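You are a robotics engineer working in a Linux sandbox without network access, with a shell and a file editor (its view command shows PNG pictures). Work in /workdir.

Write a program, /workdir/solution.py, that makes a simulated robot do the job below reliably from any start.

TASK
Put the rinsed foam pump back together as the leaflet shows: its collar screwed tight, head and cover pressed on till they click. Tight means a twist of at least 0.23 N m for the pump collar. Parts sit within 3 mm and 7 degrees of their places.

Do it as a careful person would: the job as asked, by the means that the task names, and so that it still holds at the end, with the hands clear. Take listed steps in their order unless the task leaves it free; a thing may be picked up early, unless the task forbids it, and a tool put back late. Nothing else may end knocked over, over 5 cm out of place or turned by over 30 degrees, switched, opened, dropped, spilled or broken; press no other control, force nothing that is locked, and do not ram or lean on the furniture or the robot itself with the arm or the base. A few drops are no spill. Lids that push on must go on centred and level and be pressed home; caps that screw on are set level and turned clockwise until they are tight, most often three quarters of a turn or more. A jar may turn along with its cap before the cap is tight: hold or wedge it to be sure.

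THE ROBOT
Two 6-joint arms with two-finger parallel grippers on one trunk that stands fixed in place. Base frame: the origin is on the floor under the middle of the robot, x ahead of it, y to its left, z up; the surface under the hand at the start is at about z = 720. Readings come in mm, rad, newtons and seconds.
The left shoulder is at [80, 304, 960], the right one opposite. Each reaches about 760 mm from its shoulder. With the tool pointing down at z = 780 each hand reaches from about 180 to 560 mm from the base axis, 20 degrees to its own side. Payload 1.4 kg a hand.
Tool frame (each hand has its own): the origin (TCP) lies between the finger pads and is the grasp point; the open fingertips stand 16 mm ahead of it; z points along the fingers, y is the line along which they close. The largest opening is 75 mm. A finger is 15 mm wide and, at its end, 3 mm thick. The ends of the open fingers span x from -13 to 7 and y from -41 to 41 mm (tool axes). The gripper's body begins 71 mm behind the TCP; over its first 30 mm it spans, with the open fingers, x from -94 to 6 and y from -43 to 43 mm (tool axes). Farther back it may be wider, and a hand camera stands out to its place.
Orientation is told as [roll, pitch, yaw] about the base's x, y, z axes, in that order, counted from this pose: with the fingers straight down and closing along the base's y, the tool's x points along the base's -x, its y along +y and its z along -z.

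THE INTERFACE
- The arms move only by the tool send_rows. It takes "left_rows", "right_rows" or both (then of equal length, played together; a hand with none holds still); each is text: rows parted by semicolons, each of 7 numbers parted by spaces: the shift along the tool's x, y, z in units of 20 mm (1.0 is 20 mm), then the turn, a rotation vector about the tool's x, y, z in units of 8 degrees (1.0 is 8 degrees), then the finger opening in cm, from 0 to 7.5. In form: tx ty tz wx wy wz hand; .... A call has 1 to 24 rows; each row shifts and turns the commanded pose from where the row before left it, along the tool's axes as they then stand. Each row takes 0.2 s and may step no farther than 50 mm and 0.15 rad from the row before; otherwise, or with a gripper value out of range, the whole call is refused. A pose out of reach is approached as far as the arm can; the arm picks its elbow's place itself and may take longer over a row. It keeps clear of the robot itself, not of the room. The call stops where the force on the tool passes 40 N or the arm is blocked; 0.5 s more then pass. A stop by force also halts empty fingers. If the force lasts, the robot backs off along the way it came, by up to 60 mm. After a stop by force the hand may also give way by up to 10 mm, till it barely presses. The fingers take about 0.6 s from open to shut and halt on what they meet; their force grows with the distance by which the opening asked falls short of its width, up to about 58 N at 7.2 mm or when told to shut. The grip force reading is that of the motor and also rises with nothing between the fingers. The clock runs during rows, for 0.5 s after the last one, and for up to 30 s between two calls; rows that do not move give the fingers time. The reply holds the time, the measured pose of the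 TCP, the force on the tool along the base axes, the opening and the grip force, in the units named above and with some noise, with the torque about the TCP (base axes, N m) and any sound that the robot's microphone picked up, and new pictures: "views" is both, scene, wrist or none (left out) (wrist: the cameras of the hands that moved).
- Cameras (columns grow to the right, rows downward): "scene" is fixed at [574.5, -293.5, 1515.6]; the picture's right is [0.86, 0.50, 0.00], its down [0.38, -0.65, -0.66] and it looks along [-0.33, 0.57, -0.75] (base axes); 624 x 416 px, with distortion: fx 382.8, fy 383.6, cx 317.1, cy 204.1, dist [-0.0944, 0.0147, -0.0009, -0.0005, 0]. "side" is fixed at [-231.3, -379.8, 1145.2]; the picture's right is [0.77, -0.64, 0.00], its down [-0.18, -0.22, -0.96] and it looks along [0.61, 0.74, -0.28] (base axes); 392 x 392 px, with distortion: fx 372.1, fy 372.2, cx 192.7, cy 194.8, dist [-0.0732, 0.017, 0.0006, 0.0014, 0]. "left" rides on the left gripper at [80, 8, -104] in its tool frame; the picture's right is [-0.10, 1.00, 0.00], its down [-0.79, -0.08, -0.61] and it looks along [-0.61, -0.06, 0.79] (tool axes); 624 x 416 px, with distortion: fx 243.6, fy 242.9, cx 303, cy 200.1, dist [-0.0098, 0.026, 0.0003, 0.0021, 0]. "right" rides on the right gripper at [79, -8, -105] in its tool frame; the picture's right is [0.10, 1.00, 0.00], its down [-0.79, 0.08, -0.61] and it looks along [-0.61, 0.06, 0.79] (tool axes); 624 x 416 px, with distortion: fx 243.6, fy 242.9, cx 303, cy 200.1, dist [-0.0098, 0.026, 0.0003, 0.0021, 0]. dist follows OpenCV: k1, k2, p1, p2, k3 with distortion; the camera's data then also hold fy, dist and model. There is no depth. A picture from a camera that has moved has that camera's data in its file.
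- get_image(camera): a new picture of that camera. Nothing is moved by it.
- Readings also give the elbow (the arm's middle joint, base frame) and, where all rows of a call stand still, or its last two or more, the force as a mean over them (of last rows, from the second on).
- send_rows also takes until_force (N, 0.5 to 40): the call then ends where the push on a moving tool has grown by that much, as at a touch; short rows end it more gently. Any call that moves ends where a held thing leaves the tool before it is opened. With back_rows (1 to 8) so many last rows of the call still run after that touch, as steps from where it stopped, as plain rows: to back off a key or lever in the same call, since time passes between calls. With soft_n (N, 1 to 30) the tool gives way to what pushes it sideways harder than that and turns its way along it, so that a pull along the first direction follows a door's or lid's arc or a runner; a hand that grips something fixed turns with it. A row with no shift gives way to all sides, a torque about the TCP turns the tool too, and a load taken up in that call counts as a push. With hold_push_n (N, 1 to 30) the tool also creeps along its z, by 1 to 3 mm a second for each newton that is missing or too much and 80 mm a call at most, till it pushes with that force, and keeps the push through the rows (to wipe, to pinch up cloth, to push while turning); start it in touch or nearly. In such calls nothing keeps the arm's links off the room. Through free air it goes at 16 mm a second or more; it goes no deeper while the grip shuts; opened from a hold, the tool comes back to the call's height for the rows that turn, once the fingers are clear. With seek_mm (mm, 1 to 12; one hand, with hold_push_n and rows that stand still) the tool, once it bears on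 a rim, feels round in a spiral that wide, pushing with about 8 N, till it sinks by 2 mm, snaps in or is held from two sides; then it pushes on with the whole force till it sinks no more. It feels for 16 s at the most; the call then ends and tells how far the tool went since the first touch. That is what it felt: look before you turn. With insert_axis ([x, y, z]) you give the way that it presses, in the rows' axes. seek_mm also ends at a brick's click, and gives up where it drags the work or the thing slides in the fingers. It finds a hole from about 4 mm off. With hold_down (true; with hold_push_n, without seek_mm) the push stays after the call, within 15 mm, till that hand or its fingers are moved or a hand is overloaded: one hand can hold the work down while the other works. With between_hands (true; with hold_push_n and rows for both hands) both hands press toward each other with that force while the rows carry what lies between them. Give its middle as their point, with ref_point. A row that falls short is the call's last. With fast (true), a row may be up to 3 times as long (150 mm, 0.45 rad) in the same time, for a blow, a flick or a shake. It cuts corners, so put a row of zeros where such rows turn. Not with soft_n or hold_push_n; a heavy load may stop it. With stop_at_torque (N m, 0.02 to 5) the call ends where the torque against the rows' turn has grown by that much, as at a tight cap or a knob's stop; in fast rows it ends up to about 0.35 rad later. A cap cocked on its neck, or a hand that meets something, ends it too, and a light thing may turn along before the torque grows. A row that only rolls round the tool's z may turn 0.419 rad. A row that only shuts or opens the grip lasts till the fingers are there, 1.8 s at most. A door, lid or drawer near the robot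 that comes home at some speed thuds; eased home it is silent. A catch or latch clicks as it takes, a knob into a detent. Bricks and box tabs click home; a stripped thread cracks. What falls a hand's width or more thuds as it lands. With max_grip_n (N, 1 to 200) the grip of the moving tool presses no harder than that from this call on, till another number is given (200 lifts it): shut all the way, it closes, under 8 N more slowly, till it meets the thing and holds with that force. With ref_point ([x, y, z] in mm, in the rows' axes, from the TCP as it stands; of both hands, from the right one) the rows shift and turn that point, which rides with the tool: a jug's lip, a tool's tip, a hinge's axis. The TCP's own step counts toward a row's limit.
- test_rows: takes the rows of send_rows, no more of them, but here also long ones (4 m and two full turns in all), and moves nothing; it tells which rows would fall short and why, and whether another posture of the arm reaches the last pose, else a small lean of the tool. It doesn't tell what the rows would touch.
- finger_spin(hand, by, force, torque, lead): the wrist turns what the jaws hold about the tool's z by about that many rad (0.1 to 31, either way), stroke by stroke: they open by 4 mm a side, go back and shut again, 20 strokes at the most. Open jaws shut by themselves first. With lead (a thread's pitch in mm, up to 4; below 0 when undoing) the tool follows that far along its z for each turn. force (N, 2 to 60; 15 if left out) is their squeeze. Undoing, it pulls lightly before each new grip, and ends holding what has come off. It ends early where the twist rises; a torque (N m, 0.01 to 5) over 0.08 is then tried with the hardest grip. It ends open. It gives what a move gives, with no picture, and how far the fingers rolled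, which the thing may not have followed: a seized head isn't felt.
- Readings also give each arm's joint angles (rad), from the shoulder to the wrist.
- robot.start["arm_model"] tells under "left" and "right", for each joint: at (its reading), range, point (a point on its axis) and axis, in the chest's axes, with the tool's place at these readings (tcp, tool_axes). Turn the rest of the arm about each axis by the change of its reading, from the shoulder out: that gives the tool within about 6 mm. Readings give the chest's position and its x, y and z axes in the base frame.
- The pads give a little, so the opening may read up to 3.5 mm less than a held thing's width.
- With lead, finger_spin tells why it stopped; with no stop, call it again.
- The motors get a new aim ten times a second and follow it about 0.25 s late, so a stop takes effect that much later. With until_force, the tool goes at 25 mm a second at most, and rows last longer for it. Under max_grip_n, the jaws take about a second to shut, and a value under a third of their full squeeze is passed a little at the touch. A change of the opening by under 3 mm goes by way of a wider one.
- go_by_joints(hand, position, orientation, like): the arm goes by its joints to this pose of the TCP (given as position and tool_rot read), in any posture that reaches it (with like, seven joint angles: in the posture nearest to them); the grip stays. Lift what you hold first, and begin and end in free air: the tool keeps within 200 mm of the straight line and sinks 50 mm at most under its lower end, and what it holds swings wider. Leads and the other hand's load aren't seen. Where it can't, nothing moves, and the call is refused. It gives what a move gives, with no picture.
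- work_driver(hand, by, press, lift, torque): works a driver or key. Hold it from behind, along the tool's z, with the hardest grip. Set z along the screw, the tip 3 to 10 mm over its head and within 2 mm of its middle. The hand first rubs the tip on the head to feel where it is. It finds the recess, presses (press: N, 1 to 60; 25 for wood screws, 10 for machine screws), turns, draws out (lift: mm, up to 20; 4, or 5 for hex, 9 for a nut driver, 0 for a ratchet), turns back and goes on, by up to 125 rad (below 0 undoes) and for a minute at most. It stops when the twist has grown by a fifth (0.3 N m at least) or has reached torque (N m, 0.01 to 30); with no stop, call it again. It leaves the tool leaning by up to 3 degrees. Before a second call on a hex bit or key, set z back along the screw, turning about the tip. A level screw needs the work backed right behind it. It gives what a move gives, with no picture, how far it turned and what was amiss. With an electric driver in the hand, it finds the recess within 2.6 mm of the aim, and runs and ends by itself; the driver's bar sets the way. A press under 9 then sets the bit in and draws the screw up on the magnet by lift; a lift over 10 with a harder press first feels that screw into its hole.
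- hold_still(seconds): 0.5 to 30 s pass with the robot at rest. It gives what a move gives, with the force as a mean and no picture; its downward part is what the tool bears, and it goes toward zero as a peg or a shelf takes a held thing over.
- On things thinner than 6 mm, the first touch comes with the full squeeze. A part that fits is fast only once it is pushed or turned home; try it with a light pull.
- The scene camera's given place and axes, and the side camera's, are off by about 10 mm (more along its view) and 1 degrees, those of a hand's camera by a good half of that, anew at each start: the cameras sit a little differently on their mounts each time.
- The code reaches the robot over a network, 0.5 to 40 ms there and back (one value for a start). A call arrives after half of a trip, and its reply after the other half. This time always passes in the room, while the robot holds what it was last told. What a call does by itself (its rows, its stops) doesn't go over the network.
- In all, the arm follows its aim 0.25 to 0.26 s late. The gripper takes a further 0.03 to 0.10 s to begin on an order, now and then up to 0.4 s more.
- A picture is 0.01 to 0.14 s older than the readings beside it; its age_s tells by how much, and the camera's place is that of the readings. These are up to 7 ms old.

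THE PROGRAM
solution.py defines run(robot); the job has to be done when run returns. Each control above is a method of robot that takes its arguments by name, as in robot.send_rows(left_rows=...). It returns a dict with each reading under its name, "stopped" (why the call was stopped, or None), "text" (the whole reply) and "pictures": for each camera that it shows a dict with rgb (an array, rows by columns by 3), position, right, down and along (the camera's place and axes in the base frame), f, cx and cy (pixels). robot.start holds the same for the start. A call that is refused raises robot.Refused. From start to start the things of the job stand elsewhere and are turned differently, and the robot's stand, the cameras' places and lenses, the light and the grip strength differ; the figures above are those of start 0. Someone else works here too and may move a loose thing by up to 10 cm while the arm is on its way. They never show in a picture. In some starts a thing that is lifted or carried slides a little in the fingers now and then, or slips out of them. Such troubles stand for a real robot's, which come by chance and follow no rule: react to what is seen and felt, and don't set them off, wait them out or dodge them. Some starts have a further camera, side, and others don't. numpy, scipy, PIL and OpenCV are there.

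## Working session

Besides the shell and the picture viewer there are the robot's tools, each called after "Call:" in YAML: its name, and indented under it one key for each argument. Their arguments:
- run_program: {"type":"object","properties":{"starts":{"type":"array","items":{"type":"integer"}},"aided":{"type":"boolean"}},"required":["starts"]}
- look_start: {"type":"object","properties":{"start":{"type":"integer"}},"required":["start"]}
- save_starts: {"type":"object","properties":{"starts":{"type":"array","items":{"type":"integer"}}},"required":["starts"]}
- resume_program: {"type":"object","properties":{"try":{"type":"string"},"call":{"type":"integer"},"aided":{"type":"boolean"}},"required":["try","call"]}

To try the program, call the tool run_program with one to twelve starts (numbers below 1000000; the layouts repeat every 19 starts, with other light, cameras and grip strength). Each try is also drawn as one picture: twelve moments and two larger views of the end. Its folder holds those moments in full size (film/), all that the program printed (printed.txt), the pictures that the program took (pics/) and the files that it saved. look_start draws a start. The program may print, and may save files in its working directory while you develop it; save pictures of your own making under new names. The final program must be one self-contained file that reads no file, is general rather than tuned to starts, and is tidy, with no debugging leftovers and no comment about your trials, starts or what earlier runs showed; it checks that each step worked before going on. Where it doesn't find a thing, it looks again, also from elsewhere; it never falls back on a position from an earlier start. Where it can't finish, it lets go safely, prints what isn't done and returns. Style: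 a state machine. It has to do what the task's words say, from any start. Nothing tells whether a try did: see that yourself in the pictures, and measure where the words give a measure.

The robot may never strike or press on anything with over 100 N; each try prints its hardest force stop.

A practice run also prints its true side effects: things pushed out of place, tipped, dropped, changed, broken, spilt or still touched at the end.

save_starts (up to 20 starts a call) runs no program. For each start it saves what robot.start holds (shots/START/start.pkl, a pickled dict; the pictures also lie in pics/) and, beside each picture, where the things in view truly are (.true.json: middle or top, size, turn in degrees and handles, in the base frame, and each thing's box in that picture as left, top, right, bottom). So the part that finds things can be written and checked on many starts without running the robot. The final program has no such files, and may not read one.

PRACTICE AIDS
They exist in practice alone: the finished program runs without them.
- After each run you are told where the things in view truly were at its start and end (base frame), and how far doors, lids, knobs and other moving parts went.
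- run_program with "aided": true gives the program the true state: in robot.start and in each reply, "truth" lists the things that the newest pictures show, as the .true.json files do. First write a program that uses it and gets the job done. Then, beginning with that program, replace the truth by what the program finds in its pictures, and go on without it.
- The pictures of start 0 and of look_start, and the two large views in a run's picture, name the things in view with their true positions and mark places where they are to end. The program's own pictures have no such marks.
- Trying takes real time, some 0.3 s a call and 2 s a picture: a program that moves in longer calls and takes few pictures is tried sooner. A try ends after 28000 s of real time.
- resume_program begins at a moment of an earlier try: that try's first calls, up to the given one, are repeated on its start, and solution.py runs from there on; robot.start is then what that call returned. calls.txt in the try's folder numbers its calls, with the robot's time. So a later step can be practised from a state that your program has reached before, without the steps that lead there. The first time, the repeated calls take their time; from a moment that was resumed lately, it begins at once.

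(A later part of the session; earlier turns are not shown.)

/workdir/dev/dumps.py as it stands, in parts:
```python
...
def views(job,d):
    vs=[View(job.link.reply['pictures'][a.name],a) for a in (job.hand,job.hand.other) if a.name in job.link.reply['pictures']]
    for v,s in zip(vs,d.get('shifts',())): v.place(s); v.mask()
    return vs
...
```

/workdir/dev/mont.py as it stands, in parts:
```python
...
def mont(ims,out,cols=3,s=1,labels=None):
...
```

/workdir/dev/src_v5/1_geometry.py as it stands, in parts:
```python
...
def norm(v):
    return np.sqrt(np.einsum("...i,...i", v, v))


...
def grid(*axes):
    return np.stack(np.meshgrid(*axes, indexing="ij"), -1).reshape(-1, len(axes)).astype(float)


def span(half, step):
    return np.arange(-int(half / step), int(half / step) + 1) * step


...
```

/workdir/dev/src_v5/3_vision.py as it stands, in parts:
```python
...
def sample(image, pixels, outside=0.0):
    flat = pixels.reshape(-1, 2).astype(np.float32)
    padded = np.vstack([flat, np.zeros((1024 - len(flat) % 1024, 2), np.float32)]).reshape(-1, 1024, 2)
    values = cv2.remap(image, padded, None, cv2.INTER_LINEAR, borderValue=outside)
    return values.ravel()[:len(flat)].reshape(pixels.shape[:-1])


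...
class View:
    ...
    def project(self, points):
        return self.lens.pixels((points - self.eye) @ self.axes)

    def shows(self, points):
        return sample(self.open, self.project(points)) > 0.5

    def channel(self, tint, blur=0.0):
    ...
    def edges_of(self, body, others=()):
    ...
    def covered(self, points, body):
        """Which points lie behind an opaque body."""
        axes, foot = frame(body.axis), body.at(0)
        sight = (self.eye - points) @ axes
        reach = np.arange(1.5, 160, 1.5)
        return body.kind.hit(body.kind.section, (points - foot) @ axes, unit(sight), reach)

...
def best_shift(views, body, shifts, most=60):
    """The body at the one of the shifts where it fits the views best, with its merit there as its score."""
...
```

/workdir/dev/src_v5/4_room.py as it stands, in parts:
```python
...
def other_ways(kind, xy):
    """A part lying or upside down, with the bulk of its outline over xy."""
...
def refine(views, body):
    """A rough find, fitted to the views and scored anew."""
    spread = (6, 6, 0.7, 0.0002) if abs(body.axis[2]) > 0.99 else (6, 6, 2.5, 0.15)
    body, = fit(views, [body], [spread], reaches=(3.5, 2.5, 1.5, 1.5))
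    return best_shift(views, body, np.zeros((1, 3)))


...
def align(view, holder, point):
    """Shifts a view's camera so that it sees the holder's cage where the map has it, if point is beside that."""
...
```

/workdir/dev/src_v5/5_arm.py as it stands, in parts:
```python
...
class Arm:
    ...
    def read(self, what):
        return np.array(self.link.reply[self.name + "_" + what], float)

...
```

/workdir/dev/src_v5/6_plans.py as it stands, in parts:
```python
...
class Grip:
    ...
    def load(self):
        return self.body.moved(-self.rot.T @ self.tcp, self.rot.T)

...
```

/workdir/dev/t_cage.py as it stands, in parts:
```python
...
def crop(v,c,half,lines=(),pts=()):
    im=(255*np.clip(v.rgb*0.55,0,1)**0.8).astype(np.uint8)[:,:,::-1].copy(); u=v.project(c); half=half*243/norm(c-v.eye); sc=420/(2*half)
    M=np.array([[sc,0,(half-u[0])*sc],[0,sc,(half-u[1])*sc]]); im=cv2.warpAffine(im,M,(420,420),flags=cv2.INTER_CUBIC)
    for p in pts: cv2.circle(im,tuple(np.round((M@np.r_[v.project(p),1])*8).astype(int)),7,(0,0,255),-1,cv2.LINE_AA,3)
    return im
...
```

```bash
cd /workdir/runs; grep -v '^    steer' 039_start6/log.txt | cut -c1-150 | grep -B9 -A9 'setback' | head -90
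```

```text
  003_seen_bottle l d[3.3 2.7 1.3] s0.65 tilt0 T[16.3 -5.3  1.3] 0
  005 study(2) [521.4 255.7 737. ] s0.49 tilt85 T[ 17.4 -11.3   5. ] 80
FETCH barrel call68 real247 sim136
  grip l pinch60 play22 aside0 lean1.80 m1.7 goal [381.6 138.8 731.7] [0.3 1.  0.2]
  006_pick_barrel l d[ 1.6  0.8 -0.2] s0.64 tilt84 T[ 19.1 -10.5   4.8] 80
  007_pick_barrel l d[ 0.8 -0.2  0.6] s0.59 tilt83 T[ 19.9 -10.7   5.4] 80
  gap 14.6 15.2
PUT_DOWN barrel call84 real276 sim168
  008_seen_barrel l d[-1.8 -6.6 -0. ] s0.12 tilt78 T[ 14.8 -18.8   0.7] 81
setback: the barrel did not stay as it was put
RECOVER barrel call96 real297 sim183
  009 hunt barrel at [390. 140.] [382.7 141.3 735.3] s0.67 tilt81 T[17.7 -9.7  4.3] 81 T [365. 151. 731.]
  011 study(2) [382.4 140.7 735.7] s0.79 tilt81 T[ 17.4 -10.3   4.7] 81
  013 study(2) [382.4 141.2 736.1] s0.77 tilt80 T[17.4 -9.8  5.1] 81
FETCH barrel call116 real342 sim223
  grip l pinch110 play22 aside0 lean1.35 m1.9 
  014_pick_barrel l d[1.1 1.5 0.9] s0.70 tilt82 T[18.6 -8.3  6. ] 81
  015_pick_barrel l d[ 0.9 -0.5  0.3] s0.68 tilt82 T[19.4 -8.8  6.2] 81
  gap 37.0 38.0
--
LIFT_PUMP mesh call392 real862 sim675
  044_seen_collar l d[2.9 1.  0.3] s2.33 tilt0 T[16.3 -5.8 -0.8] 0
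  gap 49.5 50.8
HOLD_BOTTLE mesh call405 real907 sim705
  045_hold_bottle r d[2.5 1.8 1.5] s0.50 tilt0 T[16.6 -3.8  0.1] 2
  gap 57.4 58.0
TIGHTEN mesh call414 real1001 sim723
  gap 49.1 50.8
  gap 44.5 50.8
setback: the collar is not between the fingers
RECOVER mesh call468 real1244 sim765
LOWER_PUMP mesh call468 real1244 sim765
CHECK_COLLAR mesh call482 real1343 sim792
  046_cmp_collar m1.6/0.9/1.3/0.8 CHECK -1.0 tilt0.2 bot0.89 pis0.92 col0.93 T 0.0 tilt0
LIFT_PUMP mesh call486 real1354 sim801
  047_seen_collar l d[ 1.9 -0.   0.3] s2.37 tilt0 T[16.5 -6.9  0.2] 0
  gap 49.2 50.8
HOLD_BOTTLE mesh call497 real1390 sim826
  048_hold_bottle r d[-0.5  2.2  3. ] s0.51 tilt1 T[14.5 -2.4  1.5] 1
  gap 57.2 58.0
TIGHTEN mesh call507 real1460 sim843
LOWER_PUMP mesh call522 real1494 sim854
CHECK_COLLAR mesh call539 real1539 sim879
  049_cmp_collar m1.6/0.8/1.2/0.8 CHECK -0.9 tilt0.7 bot0.90 pis0.85 col0.97 T 0.0 tilt0
FETCH mesh call543 real1549 sim888
  grip l pinch18 play22 aside0 lean0.15 m1.8 
  050_pick_mesh l d[10.3 -8.9  0. ] s0.02 tilt0 T[97.5 -7.2  4. ] 90
setback: the mesh is not where it was
RECOVER mesh call549 real1559 sim902
  051 hunt mesh at [430. 240.] [358.7 232.1 729.9] s0.70 tilt0 T[17.7 -7.9  3.9] 90 T [341. 240. 726.]
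  053 study(2) [361.  230.8 726.2] s0.80 tilt88 T[20.  -9.2  0.2] 90
  055 study(2) [361.  231.5 727.6] s0.82 tilt92 T[20.  -8.5  1.6] 90
FETCH mesh call566 real1596 sim936
  grip l pinch18 play22 aside0 lean1.35 m1.7 
  056_pick_mesh l d[ 1.6  0.4 -1.3] s0.76 tilt86 T[21.7 -8.1  0.3] 90
  057_pick_mesh l d[ 1.  -0.9 -1.7] s0.75 tilt89 T[22.7 -9.  -1.4] 90
  gap 10.9 12.0
--
INSERT cover call668 real1813 sim1092
  068_cmp_cover m1.8/0.8/2.3/0.4 foot188.8 d[3.1 1.2] tilt1.0 lift2.3 bot0.70 col0.82 hea0.71 cov0.89 T foot188 d[4. 2.] tilt1
  069_cmp_cover m1.9/0.8/2.1/0.4 foot171.1 d[ 0.6 -0. ] tilt0.2 lift2.0 bot0.68 col0.79 hea0.61 cov0.81 T foot171 d[1. 1.] tilt1
  070_cmp_cover m1.6/0.8/1.6/0.6 foot134.7 d[-0.1 -0.1] tilt0.7 lift1.7 bot0.63 col0.62 hea0.56 cov0.88 T foot134 d[0. 0.] tilt2
   [699] heard: snap
CHECK cover call708 real1900 sim1144
  071_cmp_cover m1.4/0.8/1.6/0.5 CHECK -0.1 tilt1.0 bot0.71 col0.46 hea0.61 cov0.86 T -0.2 tilt0
FINISH None call709 real1905 sim1144
The pump is assembled.
END calls 711 pics 114 real 1910 cpu 159 setbacks 3 MB 353
```

```bash
cd /workdir/dev; sed -n 16,42p ../runs/039_start13/log.txt | cut -c1-330; cat ov.py; python3 ov.py 039_start13 6 7 8 10 11 17
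```

```text
INSERT barrel call83 real269 sim158
  008_cmp_barrel m0.9/0.8/0.6/0.6 foot146.1 d[ 6.6 -1.4] tilt1.2 lift-4.0 bot0.65 bar0.90 T foot143 d[ 8. -1.] tilt3
  009_cmp_barrel m0.9/0.8/0.6/0.6 foot131.6 d[ 1.2 -1. ] tilt0.9 lift-3.8 bot0.67 bar0.85 T foot128 d[ 1. -1.] tilt2
  010_cmp_barrel m0.9/0.8/0.4/0.5 foot42.4 d[0.8 4.5] tilt1.3 lift-2.9 bot0.73 bar0.79 T foot37 d[0. 3.] tilt2
    steer 4.2/6.4/-1 1.4/4.3/0 0.7/2.8/0 0.4/1.4/0 0.5/0.1/-2 0.4/-1.6/2 8.3/19.9/3
  caught
  011_cmp_barrel m1.0/0.8/0.4/0.5 foot36.8 d[-0.3 -2.2] tilt0.5 lift-8.0 bot0.78 bar0.74 T foot36 d[-2. -3.] tilt1
    steer 2.1/0.8/-0 0.7/1.5/0 0.4/0.4/-2 0.2/-1.7/0 4.4/15.9/2 12.2/15.2/5
  caught
  012_cmp_barrel m1.0/0.8/0.4/0.5 foot39.7 d[ 1.  -0.5] tilt1.1 lift-7.6 bot0.77 bar0.76 T foot39 d[-1. -2.] tilt2
    steer 1.4/3.7/0 1.5/2.2/0 0.9/1.3/-2 1.8/0.2/1 1.6/-1.2/1 3.8/16.2/1 11.5/15.3/6
  caught
  013_cmp_barrel m1.0/0.8/0.5/0.5 foot40.8 d[ 0.3 -0.8] tilt0.9 lift-7.6 bot0.78 bar0.82 T foot40 d[-2. -2.] tilt3
    steer 0.3/4.8/0 0.8/3.5/0 0.2/1.9/1 0.5/0.5/1 0.4/-1.2/0 3.1/15.5/2 10.2/14.4/4
  caught
  014_cmp_barrel m1.0/0.8/0.4/0.5 foot40.2 d[ 0.1 -0.8] tilt0.3 lift-8.0 bot0.76 bar0.77 T foot40 d[-2. -3.] tilt4
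    steer 1.2/4.2/1 1.5/2.8/1 1.5/1.2/0 0.9/1.2/-0 0.6/1.4/1 0.7/-0.1/1 0.1/-2.1/-1 3.0/15.0/4 9.9/14.2/7
  caught
  015_cmp_barrel m1.0/0.8/0.4/0.5 foot40.6 d[ 0.9 -0.7] tilt0.6 lift-7.7 bot0.79 bar0.82 T foot40 d[-2. -2.] tilt4
    steer 1.6/4.6/1 1.1/3.3/-0 0.4/2.0/0 0.4/-0.1/2 1.6/-1.4/1 5.2/16.6/1 12.7/15.5/4
  caught
  016_cmp_barrel m1.0/0.8/0.4/0.5 foot39.6 d[ 1.2 -1.1] tilt0.5 lift-8.1 bot0.75 bar0.84 T foot40 d[-3. -3.] tilt5
    steer 1.0/3.6/-0 0.4/2.0/1 0.9/0.4/-1 0.4/0.6/1 0.4/0.0/1 1.0/-0.8/1 3.5/16.2/1 11.1/15.1/1
  caught
  017_cmp_barrel m0.9/0.8/0.4/0.5 foot40.7 d[ 0.7 -0.7] tilt0.3 lift-6.7 bot0.71 bar0.91 T foot40 d[-4. -3.] tilt5
    steer 1.4/4.7/1 1.2/3.5/1 0.9/1.7/0 0.5/1.1/0 0.2/-0.3/0 1.2/-1.7/1 5.2/16.9/3 12.7/15.7/4
  caught
import sys,glob,cv2; sys.path.insert(0,'/workdir/dev'); from mont import mont
import numpy as np
run=glob.glob('/workdir/runs/%s'%sys.argv[1])[0]; ims=[];labels=[]
for k in sys.argv[2:]:
    for f in sorted(glob.glob('%s/ov/%03d_*.jpg'%(run,int(k)))):
        im=cv2.imread(f)
        for j in range(im.shape[1]//420): ims.append(im[:,j*420:(j+1)*420]); labels.append(f.split('/')[-1][:-4])
mont(ims,'/tmp/m.png',4,1,labels)
```

View /tmp/m.png

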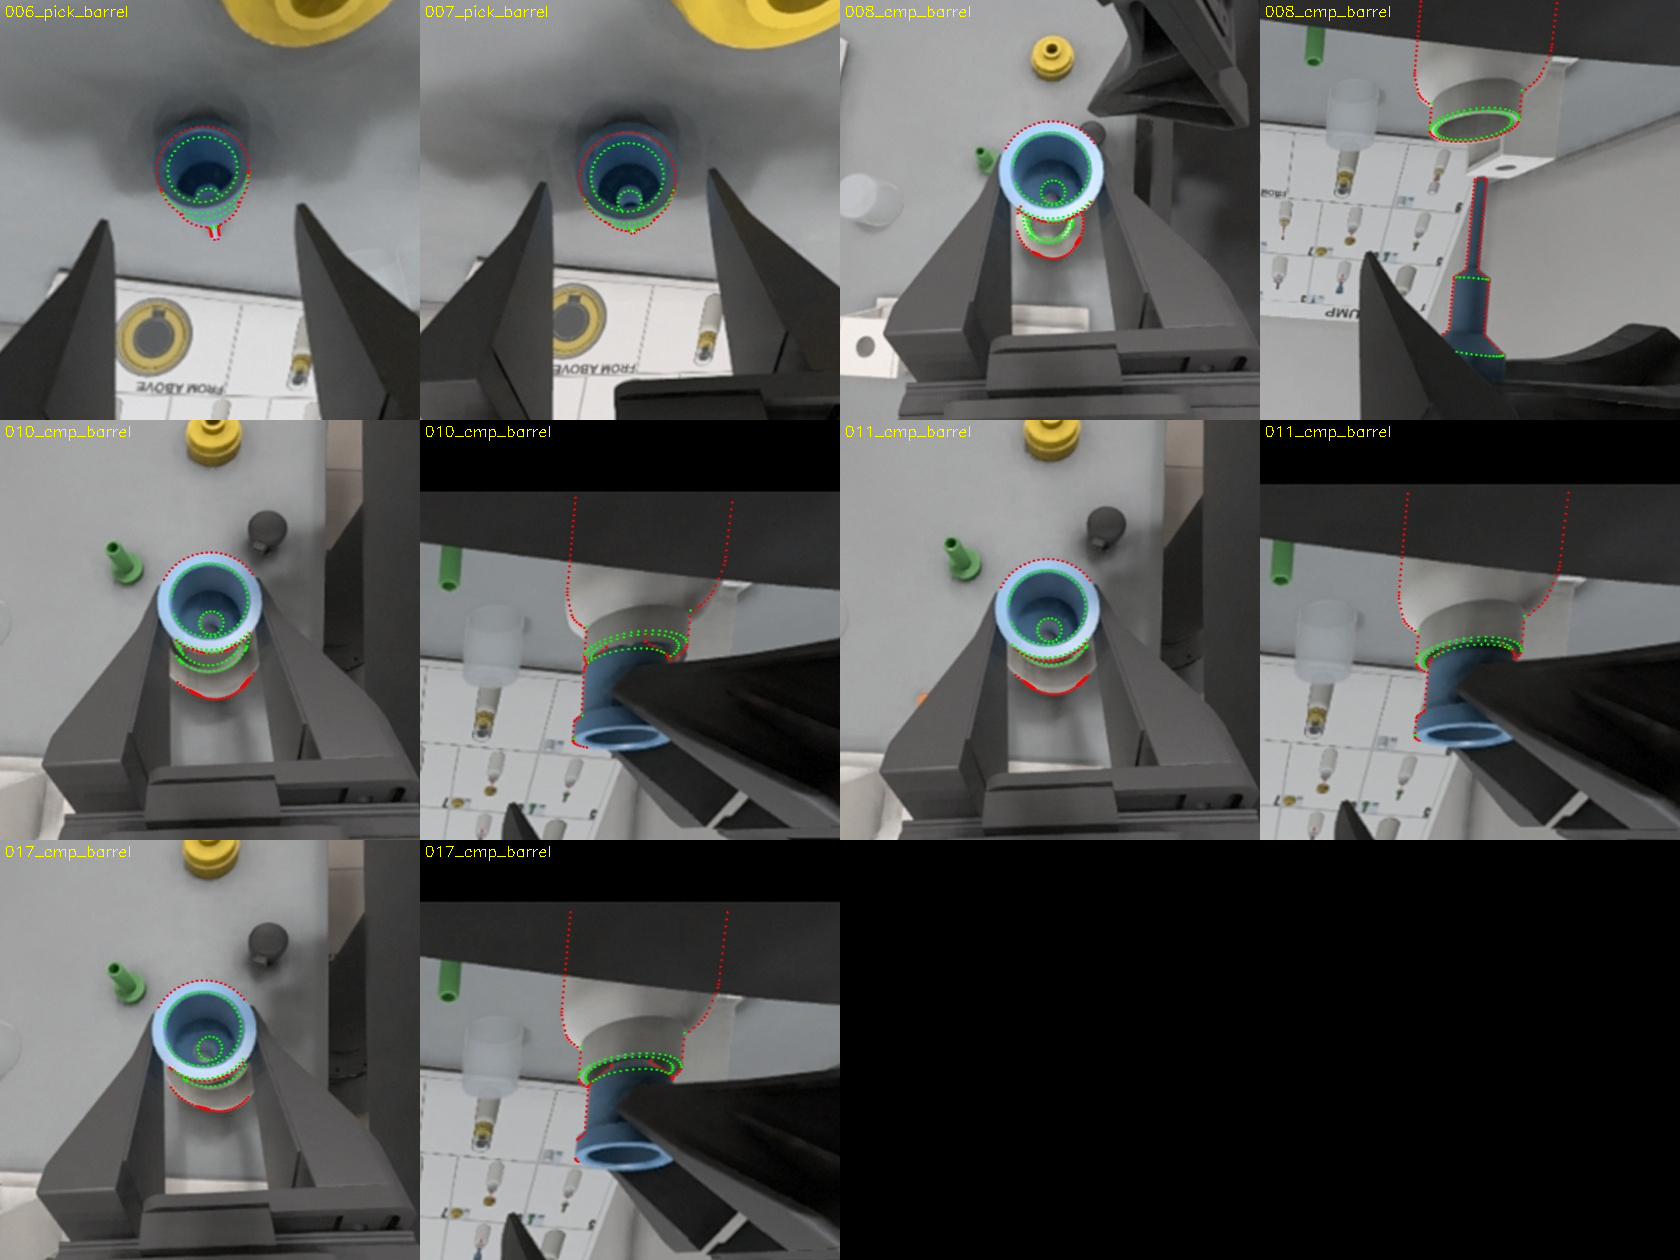

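```bash
cd /workdir/dev; cat t_cage.py t_pick.py t_spr.py | head -90; grep -A3 TIGHTEN ../runs/039_start6/log.txt | cut -c1-700 | head -8
```

```text
exec(open('/workdir/dev/dumps.py').read())
def crop(v,c,half,lines=(),pts=()):
    im=(255*np.clip(v.rgb*0.55,0,1)**0.8).astype(np.uint8)[:,:,::-1].copy(); u=v.project(c); half=half*243/norm(c-v.eye); sc=420/(2*half)
    M=np.array([[sc,0,(half-u[0])*sc],[0,sc,(half-u[1])*sc]]); im=cv2.warpAffine(im,M,(420,420),flags=cv2.INTER_CUBIC)
    for p in pts: cv2.circle(im,tuple(np.round((M@np.r_[v.project(p),1])*8).astype(int)),7,(0,0,255),-1,cv2.LINE_AA,3)
    return im
if __name__=='__main__':
    ims=[];L=[]
    for run,ks in (('036_start52',(1,2,3,4)),('036_start71',(1,2,20,21)),('036_start109',(1,2,3,4))):
        for k in ks:
            job,d=load(run,k); v,=views(job,d); m,ax,h=job.room.blocks['holder'][4]
            pts=[b[0]+b[1]@(b[2]*s) for b in job.room.blocks['holder'][2:4] for s in grid([-1,1],[-1,1],[-0.88,1])]
            ims.append(crop(v,m-25*UP+15*ax[:,0],75,pts=pts)); L.append('%s %d'%(run[4:],k))
    mont(ims,'/tmp/m.png',4,1,L)
import os; os.environ['OMP_NUM_THREADS']=os.environ['OPENBLAS_NUM_THREADS']='1'
exec(open('/workdir/dev/dumps.py').read())
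import collections
def scores(v,b,reach,others=()):
    sh=grid(span(reach,1),span(reach,1),[0])
    m=merits_among(v,b,others,sh); c=replace(b,middle=b.middle+sh[m.argmax()])
    spread = (6, 6, 0.7, 0.0002) if abs(c.axis[2]) > 0.99 else (6, 6, 2.5, 0.15)
    f,=fit([v],[c],[spread],reaches=(3.5,2.5,1.5,1.5))
    old=refine([v],best_shift([v],b,sh))
    return f,(old.score,merits_among(v,f,others,np.zeros((1,3)))[0],f.score,norm(old.middle-f.middle))
R=collections.defaultdict(list); rng=np.random.default_rng(0)
for f in sorted(glob.glob('/workdir/runs/03[%s]_*/ov/*_pick_*.jpg'%sys.argv[1])):
    run=f.split('/')[3]; k=int(f.split('/')[-1][:3])
    try: job,d=load(run,k)
    except Exception as e: continue
    v,=views(job,d); was=d['was']; t=d['T'].get(was.kind.name); key=was.kind.name+('' if was.upright else '-')
    if t is None or norm((was.middle-t['centre'])[:2])>28: R[key+' gone'].append(scores(v,was,16)[1]); continue
    b,s=scores(v,was,16); R[key].append(s)
    if s[3]>2 or s[1]<0.35: print(run,k,key,np.round(s,2).tolist(),b.middle-t['centre'],d['seen'].middle-t['centre'])
    for _ in range(6):
        a=rng.uniform(0,7); c=replace(was,middle=was.middle+(2*was.kind.radius+25+30*(not was.upright))*np.array([np.cos(a),np.sin(a),0]))
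        if v.shows(c.middle) and job.room.has_room_for(c): R[key+' false'].append(scores(v,c,16)[1]); break
np.set_printoptions(precision=2)
for k in sorted(R):
    a=np.array(R[k]); print('%-14s n%3d'%(k,len(a)),*[np.percentile(a[:,j],[50,90,100] if ' ' in k else [0,10,50]) for j in range(3)])
import os; os.environ['OMP_NUM_THREADS']=os.environ['OPENBLAS_NUM_THREADS']='1'
from t_cage import *; import re
def pairs(pat):
    for lg in sorted(glob.glob('/workdir/runs/%s/log.txt'%pat)):
        run=lg.split('/')[3]
        for m in re.finditer(r'(\d+) study\(2\)',open(lg).read()): yield run,int(m[1])
if __name__=='__main__':
  ims=[];L=[]
  for run,k in pairs('037_*'):
    (j1,d1),(job,d)=load(run,k-1),load(run,k); vs=views(j1,d1)+views(job,d); H=job.room.blocks['holder']; m,ax,h=H[4]; o=m-ax@[120,0,81]
    P=o+ax@[157,-12,23]
    near=all(v.shows(P) and norm(v.eye-P)<270 for v in vs)
    if not near: continue
    for v in vs: align(v,H,P)
    b=search(vs,job.room,SPRING,around(P,58))
    tr=refine(vs,standing(SPRING,P,5))
    bad=b is None or norm((b.middle-P)[:2])>2.5
    print(run[4:],k,b and '%s z%.1f s%.2f'%((b.middle-o)@ax,b.axis[2],b.score),'| truth',(tr.middle-o)@ax,'%.2f'%tr.score,['%.2f'%best_shift([v],tr,np.zeros((1,3))).score for v in vs],'BAD'*bool(bad))
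    if bad:
        for v in vs: ims.append(cv2.resize(crop(v,P,45,pts=v.edges_of(tr)[0][::2]),(300,300),interpolation=cv2.INTER_AREA)); L.append('%s %d'%(run[9:],k))
  mont(ims[:24],'/tmp/m.png',6,1,L)
TIGHTEN mesh call414 real1001 sim723
    steer 0.04(0.08,-0.06,83)
    steer 0.02(0.03,-0.08,81)
    steer -0.03(-0.03,-0.04,79)
--
TIGHTEN mesh call507 real1460 sim843
    steer 0.06(0.05,0.00,83)
    steer 0.10(0.08,-0.05,81)
```

```bash
cd /workdir/dev; grep -A80 -m1 TIGHTEN ../runs/039_start6/log.txt | sed 's/ *steer //' | head -58 | tr '\n' ' '; cat > t1.py <<'E'
from t_cage import *
ims=[];L=[]
for k in (18,19,20,21,22,23,56,142):
    job,d=load('039_start10',k); v,=views(job,d); P=np.array([248.,304,726]); align(v,job.room.blocks['holder'],P)
    best=max((refine([v],best_shift([v],b,grid(span(6,1),span(6,1),[0]))) for b in other_ways(SPRING,P[:2])),key=lambda b:b.score)
    ims.append(crop(v,P,45,pts=v.edges_of(best)[0][::2])); L.append('%d %.2f %s'%(k,best.score,best.axis))
mont(ims,'/tmp/m.png',4,1,L)
E
python3 t1.py
```

```text
TIGHTEN mesh call414 real1001 sim723 0.04(0.08,-0.06,83) 0.02(0.03,-0.08,81) -0.03(-0.03,-0.04,79) 0.00(0.06,-0.02,78) 0.03(0.07,-0.06,76) 0.03(0.08,-0.05,75) 0.00(0.04,-0.04,73) 0.00(0.02,-0.05,71) 0.06(0.09,-0.10,70) 0.02(0.08,-0.03,68) 0.00(0.04,-0.04,66) -0.02(0.00,-0.03,65) 0.03(0.10,-0.02,63) 0.04(0.08,-0.08,61) 0.06(0.13,-0.06,59) 0.01(0.09,-0.01,58) -0.02(0.06,0.02,56) -0.01(0.05,0.00,54) -0.01(0.07,0.01,53) 0.00(0.06,-0.02,51)   gap 49.1 50.8 0.04(0.06,-0.01,83) 0.06(0.05,-0.04,81) 0.06(0.08,-0.02,80) 0.06(0.06,-0.04,78) 0.03(0.05,0.01,76) -0.02(0.02,0.07,75) 0.02(0.06,0.04,73) 0.05(0.04,-0.03,71) 0.00(0.00,0.02,69) 0.04(0.03,-0.02,68) 0.06(0.09,-0.01,66) 0.00(0.00,0.02,64) 0.04(0.06,-0.01,63) 0.04(0.08,0.02,61) 0.07(0.12,-0.01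,59) 0.07(0.11,-0.01,57) 0.05(0.08,0.00,56) 0.02(0.05,0.03,54) 0.05(0.05,-0.03,52) 0.08(0.06,-0.08,50)   gap 44.5 50.8 setback: the collar is not between the fingers RECOVER mesh call468 real1244 sim765 LOWER_PUMP mesh call468 real1244 sim765 6.3/13.6/2 CHECK_COLLAR mesh call482 real1343 sim792   046_cmp_collar m1.6/0.9/1.3/0.8 CHECK -1.0 tilt0.2 bot0.89 pis0.92 col0.93 T 0.0 tilt0 LIFT_PUMP mesh call486 real1354 sim801   047_seen_collar l d[ 1.9 -0.   0.3] s2.37 tilt0 T[16.5 -6.9  0.2] 0   gap 49.2 50.8 HOLD_BOTTLE mesh call497 real1390 sim826   048_hold_bottle r d[-0.5  2.2  3. ] s0.51 tilt1 T[14.5 -2.4  1.5] 1   gap 57.2 58.0 TIGHTEN mesh call507 real1460 sim843 0.06(0.05,0.00,83) 0.10(0.08,-0.05,81) 
```

View /tmp/m.png

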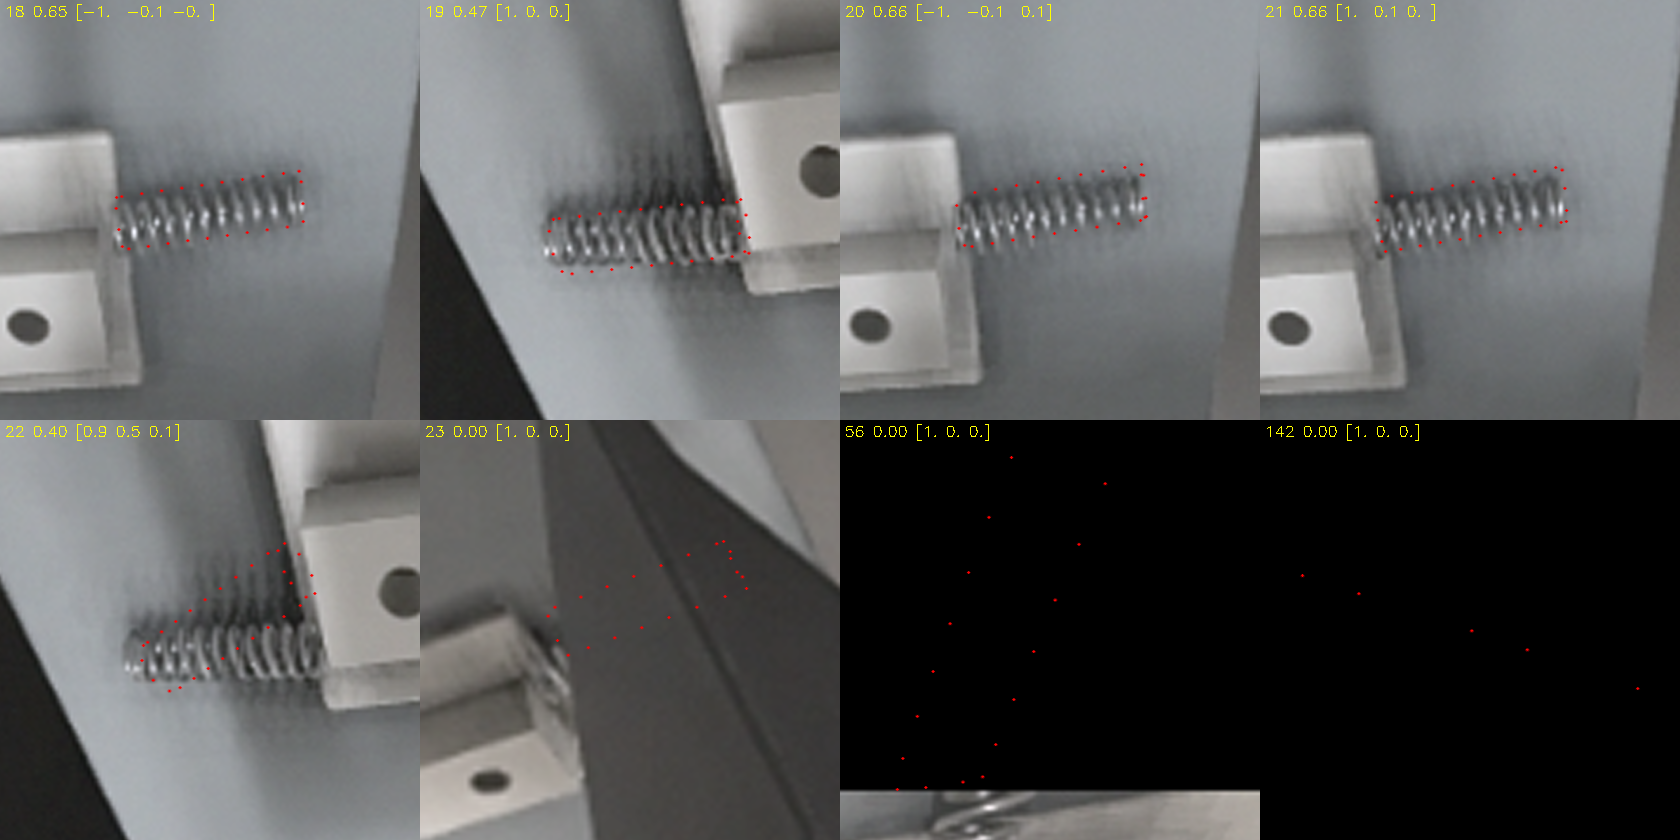

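```bash
cd /workdir/runs; grep -h -A1 '  bore' 03[4-9]_*/log.txt | grep -v '^--' | paste - - | awk '{print $4,$2,$3}' | sed 's/[0-9]*_peer_//' | sort -k1,1 -k2n | awk '{a[$1]=a[$1]" "$2"/"int($3)} END{for(k in a) print k,a[k]}'; grep -B3 -A2 'bore 20' 039_start10/log.txt | cut -c1-120; cd ../dev; cat > t1.py <<'E'
from t_cage import *; import re
ims=[];L=[]
for lg in sorted(glob.glob('/workdir/runs/039_*/log.txt')):
    run=lg.split('/')[3]
    for m in re.finditer(r'bore (\S+) (\S+)\n +(\d+)_peer_spring',open(lg).read()):
        job,d=load(run,int(m[3])); v,=views(job,d); ims.append(crop(v,d['seen'].at(114),28)); L.append('%s %s'%(run[4:],m[1]))
mont(ims,'/tmp/m.png',4,0.8,L)
E
python3 t1.py
```

```text
pin  50.5/447 57.25/447 62.0/447 62.25/447 62.5/447 66.0/447 67.25/447 67.75/447 67.75/447 68.0/447 68.75/447 68.75/447 70.5/447
spring  0.0/447 0.0/447 0.0/447 20.0/447 48.0/447 53.5/447 58.0/447 58.0/447 60.25/447 60.5/447 63.0/447 63.75/447 66.5/447 67.0/447 69.5/447 85.0/447
RECOVER spring call767 real1975 sim1872
CHECK spring call769 real1979 sim1879
  168_seen_barrel l d[-3.   0.9  0.2] s1.84 tilt0 T[-4.6 -6.1  0.2] 0
  bore 20.0 447.25
  168_peer_spring PEER [-0.7 -1.6  0. ] T[  25.4 -297.1   73. ] 99
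FETCH pin call772 real1986 sim1885
```

View /tmp/m.png

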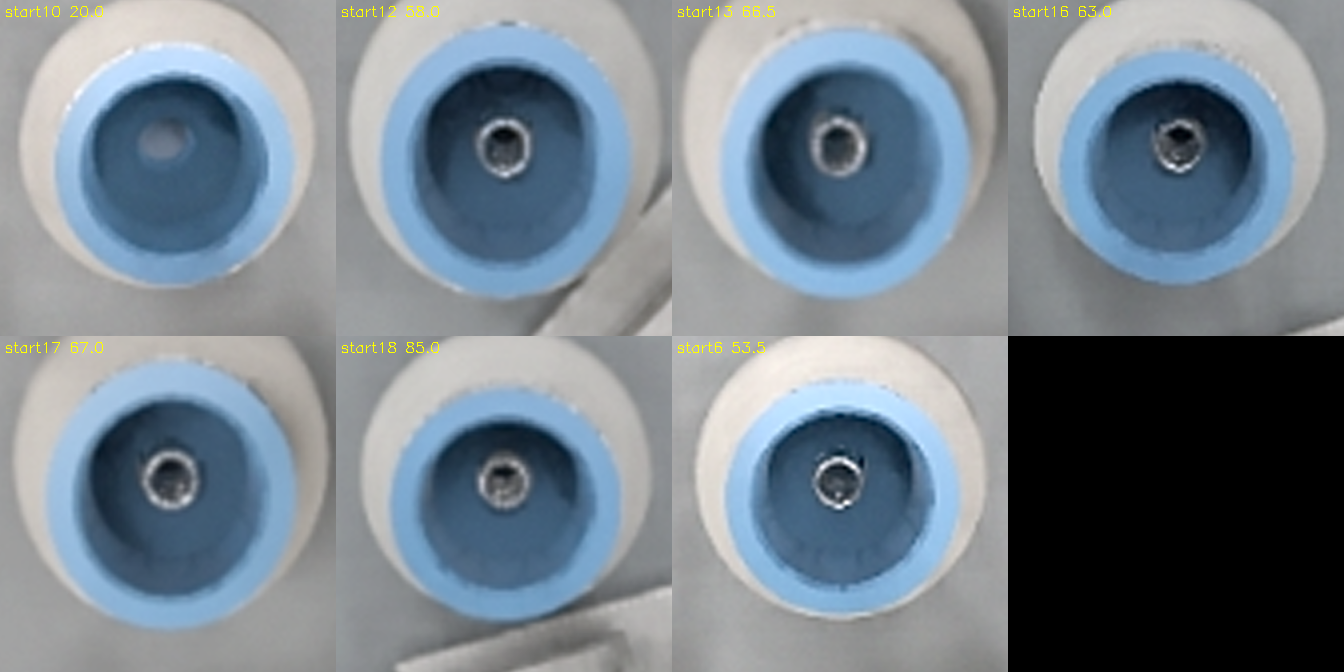

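```bash
cd /workdir/dev; cat > t1.py <<'E'
from t_cage import *; import re
for lg in sorted(glob.glob('/workdir/runs/03[6-9]_*/log.txt')):
    run=lg.split('/')[3]
    for m in re.finditer(r'bore (\S+) (\S+)\n +(\d+)_peer_spring',open(lg).read()):
        job,d=load(run,int(m[3])); v,=views(job,d); barrel=refine([v],replace(d['seen'],floor=TABLE+118)) if d['seen'].kind is BARREL else None
        if barrel is None: print(run,'?'); continue
        places = grid(span(12, 0.5), span(12, 0.5), [0])
        points = barrel.at(SEAT[SPRING] + SPRING.height - SEAT[BARREL]) + places
        keep = (norm(places) < 12) & v.shows(points) & ~v.covered(points, barrel)
        red, _, blue = (sample(plane, v.project(points[keep])) for plane in cv2.split(v.rgb))
        w=red/(blue+0.02); warm=w>1.55*np.median(w); mr=np.median(red); mb=np.median(blue)
        print(run[1:],m[1],'med %.2f %.2f'%(mr,mb),[int((warm&(red>f*mr)).sum()/4) for f in (1.5,2,2.5,3)],[int((warm&(red>f*mb)).sum()/4) for f in (0.8,1,1.2,1.4)],np.percentile(red,[90,95,98]).round(2).tolist())
E
python3 t1.py
```

```text
numpy/_core/fromnumeric.py:3860: RuntimeWarning: Mean of empty slice.
  return _methods._mean(a, axis=axis, dtype=dtype,
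numpy/_core/_methods.py:144: RuntimeWarning: invalid value encountered in divide
  ret = ret.dtype.type(ret / rcount)
Traceback (most recent call last):
  File "/workdir/dev/t1.py", line 12, in <module>
    print(run[1:],m[1],'med %.2f %.2f'%(mr,mb),[int((warm&(red>f*mr)).sum()/4) for f in (1.5,2,2.5,3)],[int((warm&(red>f*mb)).sum()/4) for f in (0.8,1,1.2,1.4)],np.percentile(red,[90,95,98]).round(2).tolist())
                                                                                                                                                                 ~~~~~~~~~~~~~^^^^^^^^^^^^^^^^
IndexError: index -1 is out of bounds for axis 0 with size 0
```

```bash
cd /workdir/dev; sed -i 's/^        red, _, blue = /        if not keep.any(): print(run,m[1],"empty"); continue\n        red, _, blue = /' t1.py; python3 t1.py
```

```text
036_start14 0.0 empty
036_start33 0.0 empty
036_start90 0.0 empty
38_start11 60.25 med 0.27 0.59 [41, 27, 10, 3] [36, 20, 9, 3] [0.39, 0.58, 0.72]
38_start14 63.75 med 0.32 0.62 [42, 14, 1, 0] [39, 17, 2, 0] [0.48, 0.59, 0.68]
38_start4 60.5 med 0.25 0.49 [40, 22, 12, 6] [38, 23, 15, 9] [0.39, 0.5, 0.72]
38_start6 48.0 med 0.32 0.68 [32, 20, 11, 7] [28, 18, 11, 7] [0.43, 0.63, 0.87]
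38_start8 69.5 med 0.28 0.57 [57, 37, 15, 3] [53, 36, 17, 7] [0.52, 0.65, 0.76]
38_start9 58.0 med 0.27 0.55 [49, 37, 25, 12] [47, 36, 26, 16] [0.49, 0.7, 0.86]
39_start10 20.0 med 0.30 0.68 [20, 8, 0, 0] [16, 0, 0, 0] [0.42, 0.53, 0.61]
39_start12 58.0 med 0.29 0.57 [40, 30, 17, 7] [38, 31, 20, 12] [0.45, 0.65, 0.85]
39_start13 66.5 med 0.32 0.64 [50, 32, 16, 3] [48, 32, 19, 6] [0.54, 0.74, 0.87]
39_start16 63.0 med 0.28 0.54 [36, 15, 7, 4] [34, 17, 9, 6] [0.39, 0.51, 0.64]
39_start17 67.0 med 0.30 0.59 [52, 38, 22, 7] [50, 39, 27, 14] [0.53, 0.75, 0.89]
39_start18 85.0 med 0.30 0.60 [67, 39, 13, 2] [62, 39, 18, 4] [0.57, 0.69, 0.8]
39_start6 53.5 med 0.32 0.67 [35, 24, 18, 11] [33, 22, 17, 12] [0.44, 0.66, 1.0]
```

```bash
cd /workdir/dev; python3 - <<'E'
s=open('t1.py').read()
s=s[:s.index("        print(run[1:]")]+"""        c=points[keep][warm].mean(0); r=norm(points[keep]-c); print(run[1:],m[1],[round(float(red[(r>=a)&(r<b)].mean()/mr),2) for a,b in ((0,2),(2,3),(3,4),(4,5),(5,6))],round(float(red[(r>3)&(r<5)].mean()/red[r<2].mean()),2),round(float(sample(v.channel(None),v.project(points[keep]))[r<5].mean()),2))\n"""
open('t1.py','w').write(s)
E
python3 t1.py
```

```text
036_start14 0.0 empty
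036_start33 0.0 empty
036_start90 0.0 empty
38_start11 60.25 [0.61, 0.77, 1.86, 2.17, 1.02] 3.33 0.46
38_start14 63.75 [0.63, 0.96, 1.73, 1.85, 1.23] 2.84 0.45
38_start4 60.5 [0.89, 0.98, 1.9, 2.19, 1.1] 2.3 0.48
38_start6 48.0 [1.15, 0.91, 1.58, 2.24, 0.98] 1.71 0.48
38_start8 69.5 [1.31, 1.45, 2.28, 2.25, 1.32] 1.73 0.43
38_start9 58.0 [0.99, 0.92, 2.11, 2.65, 1.19] 2.45 0.48
39_start10 20.0 [1.96, 1.76, 1.43, 1.2, 1.01] 0.66 0.21
39_start12 58.0 [0.91, 0.92, 2.07, 2.28, 1.1] 2.42 0.47
39_start13 66.5 [0.67, 1.01, 2.24, 2.23, 1.12] 3.35 0.46
39_start16 63.0 [0.9, 0.94, 1.49, 2.06, 1.0] 2.0 0.49
39_start17 67.0 [0.96, 1.04, 2.04, 2.6, 1.17] 2.46 0.48
39_start18 85.0 [1.25, 1.49, 2.16, 2.25, 1.2] 1.77 0.49
39_start6 53.5 [1.09, 0.85, 1.71, 2.49, 1.04] 1.97 0.49
```

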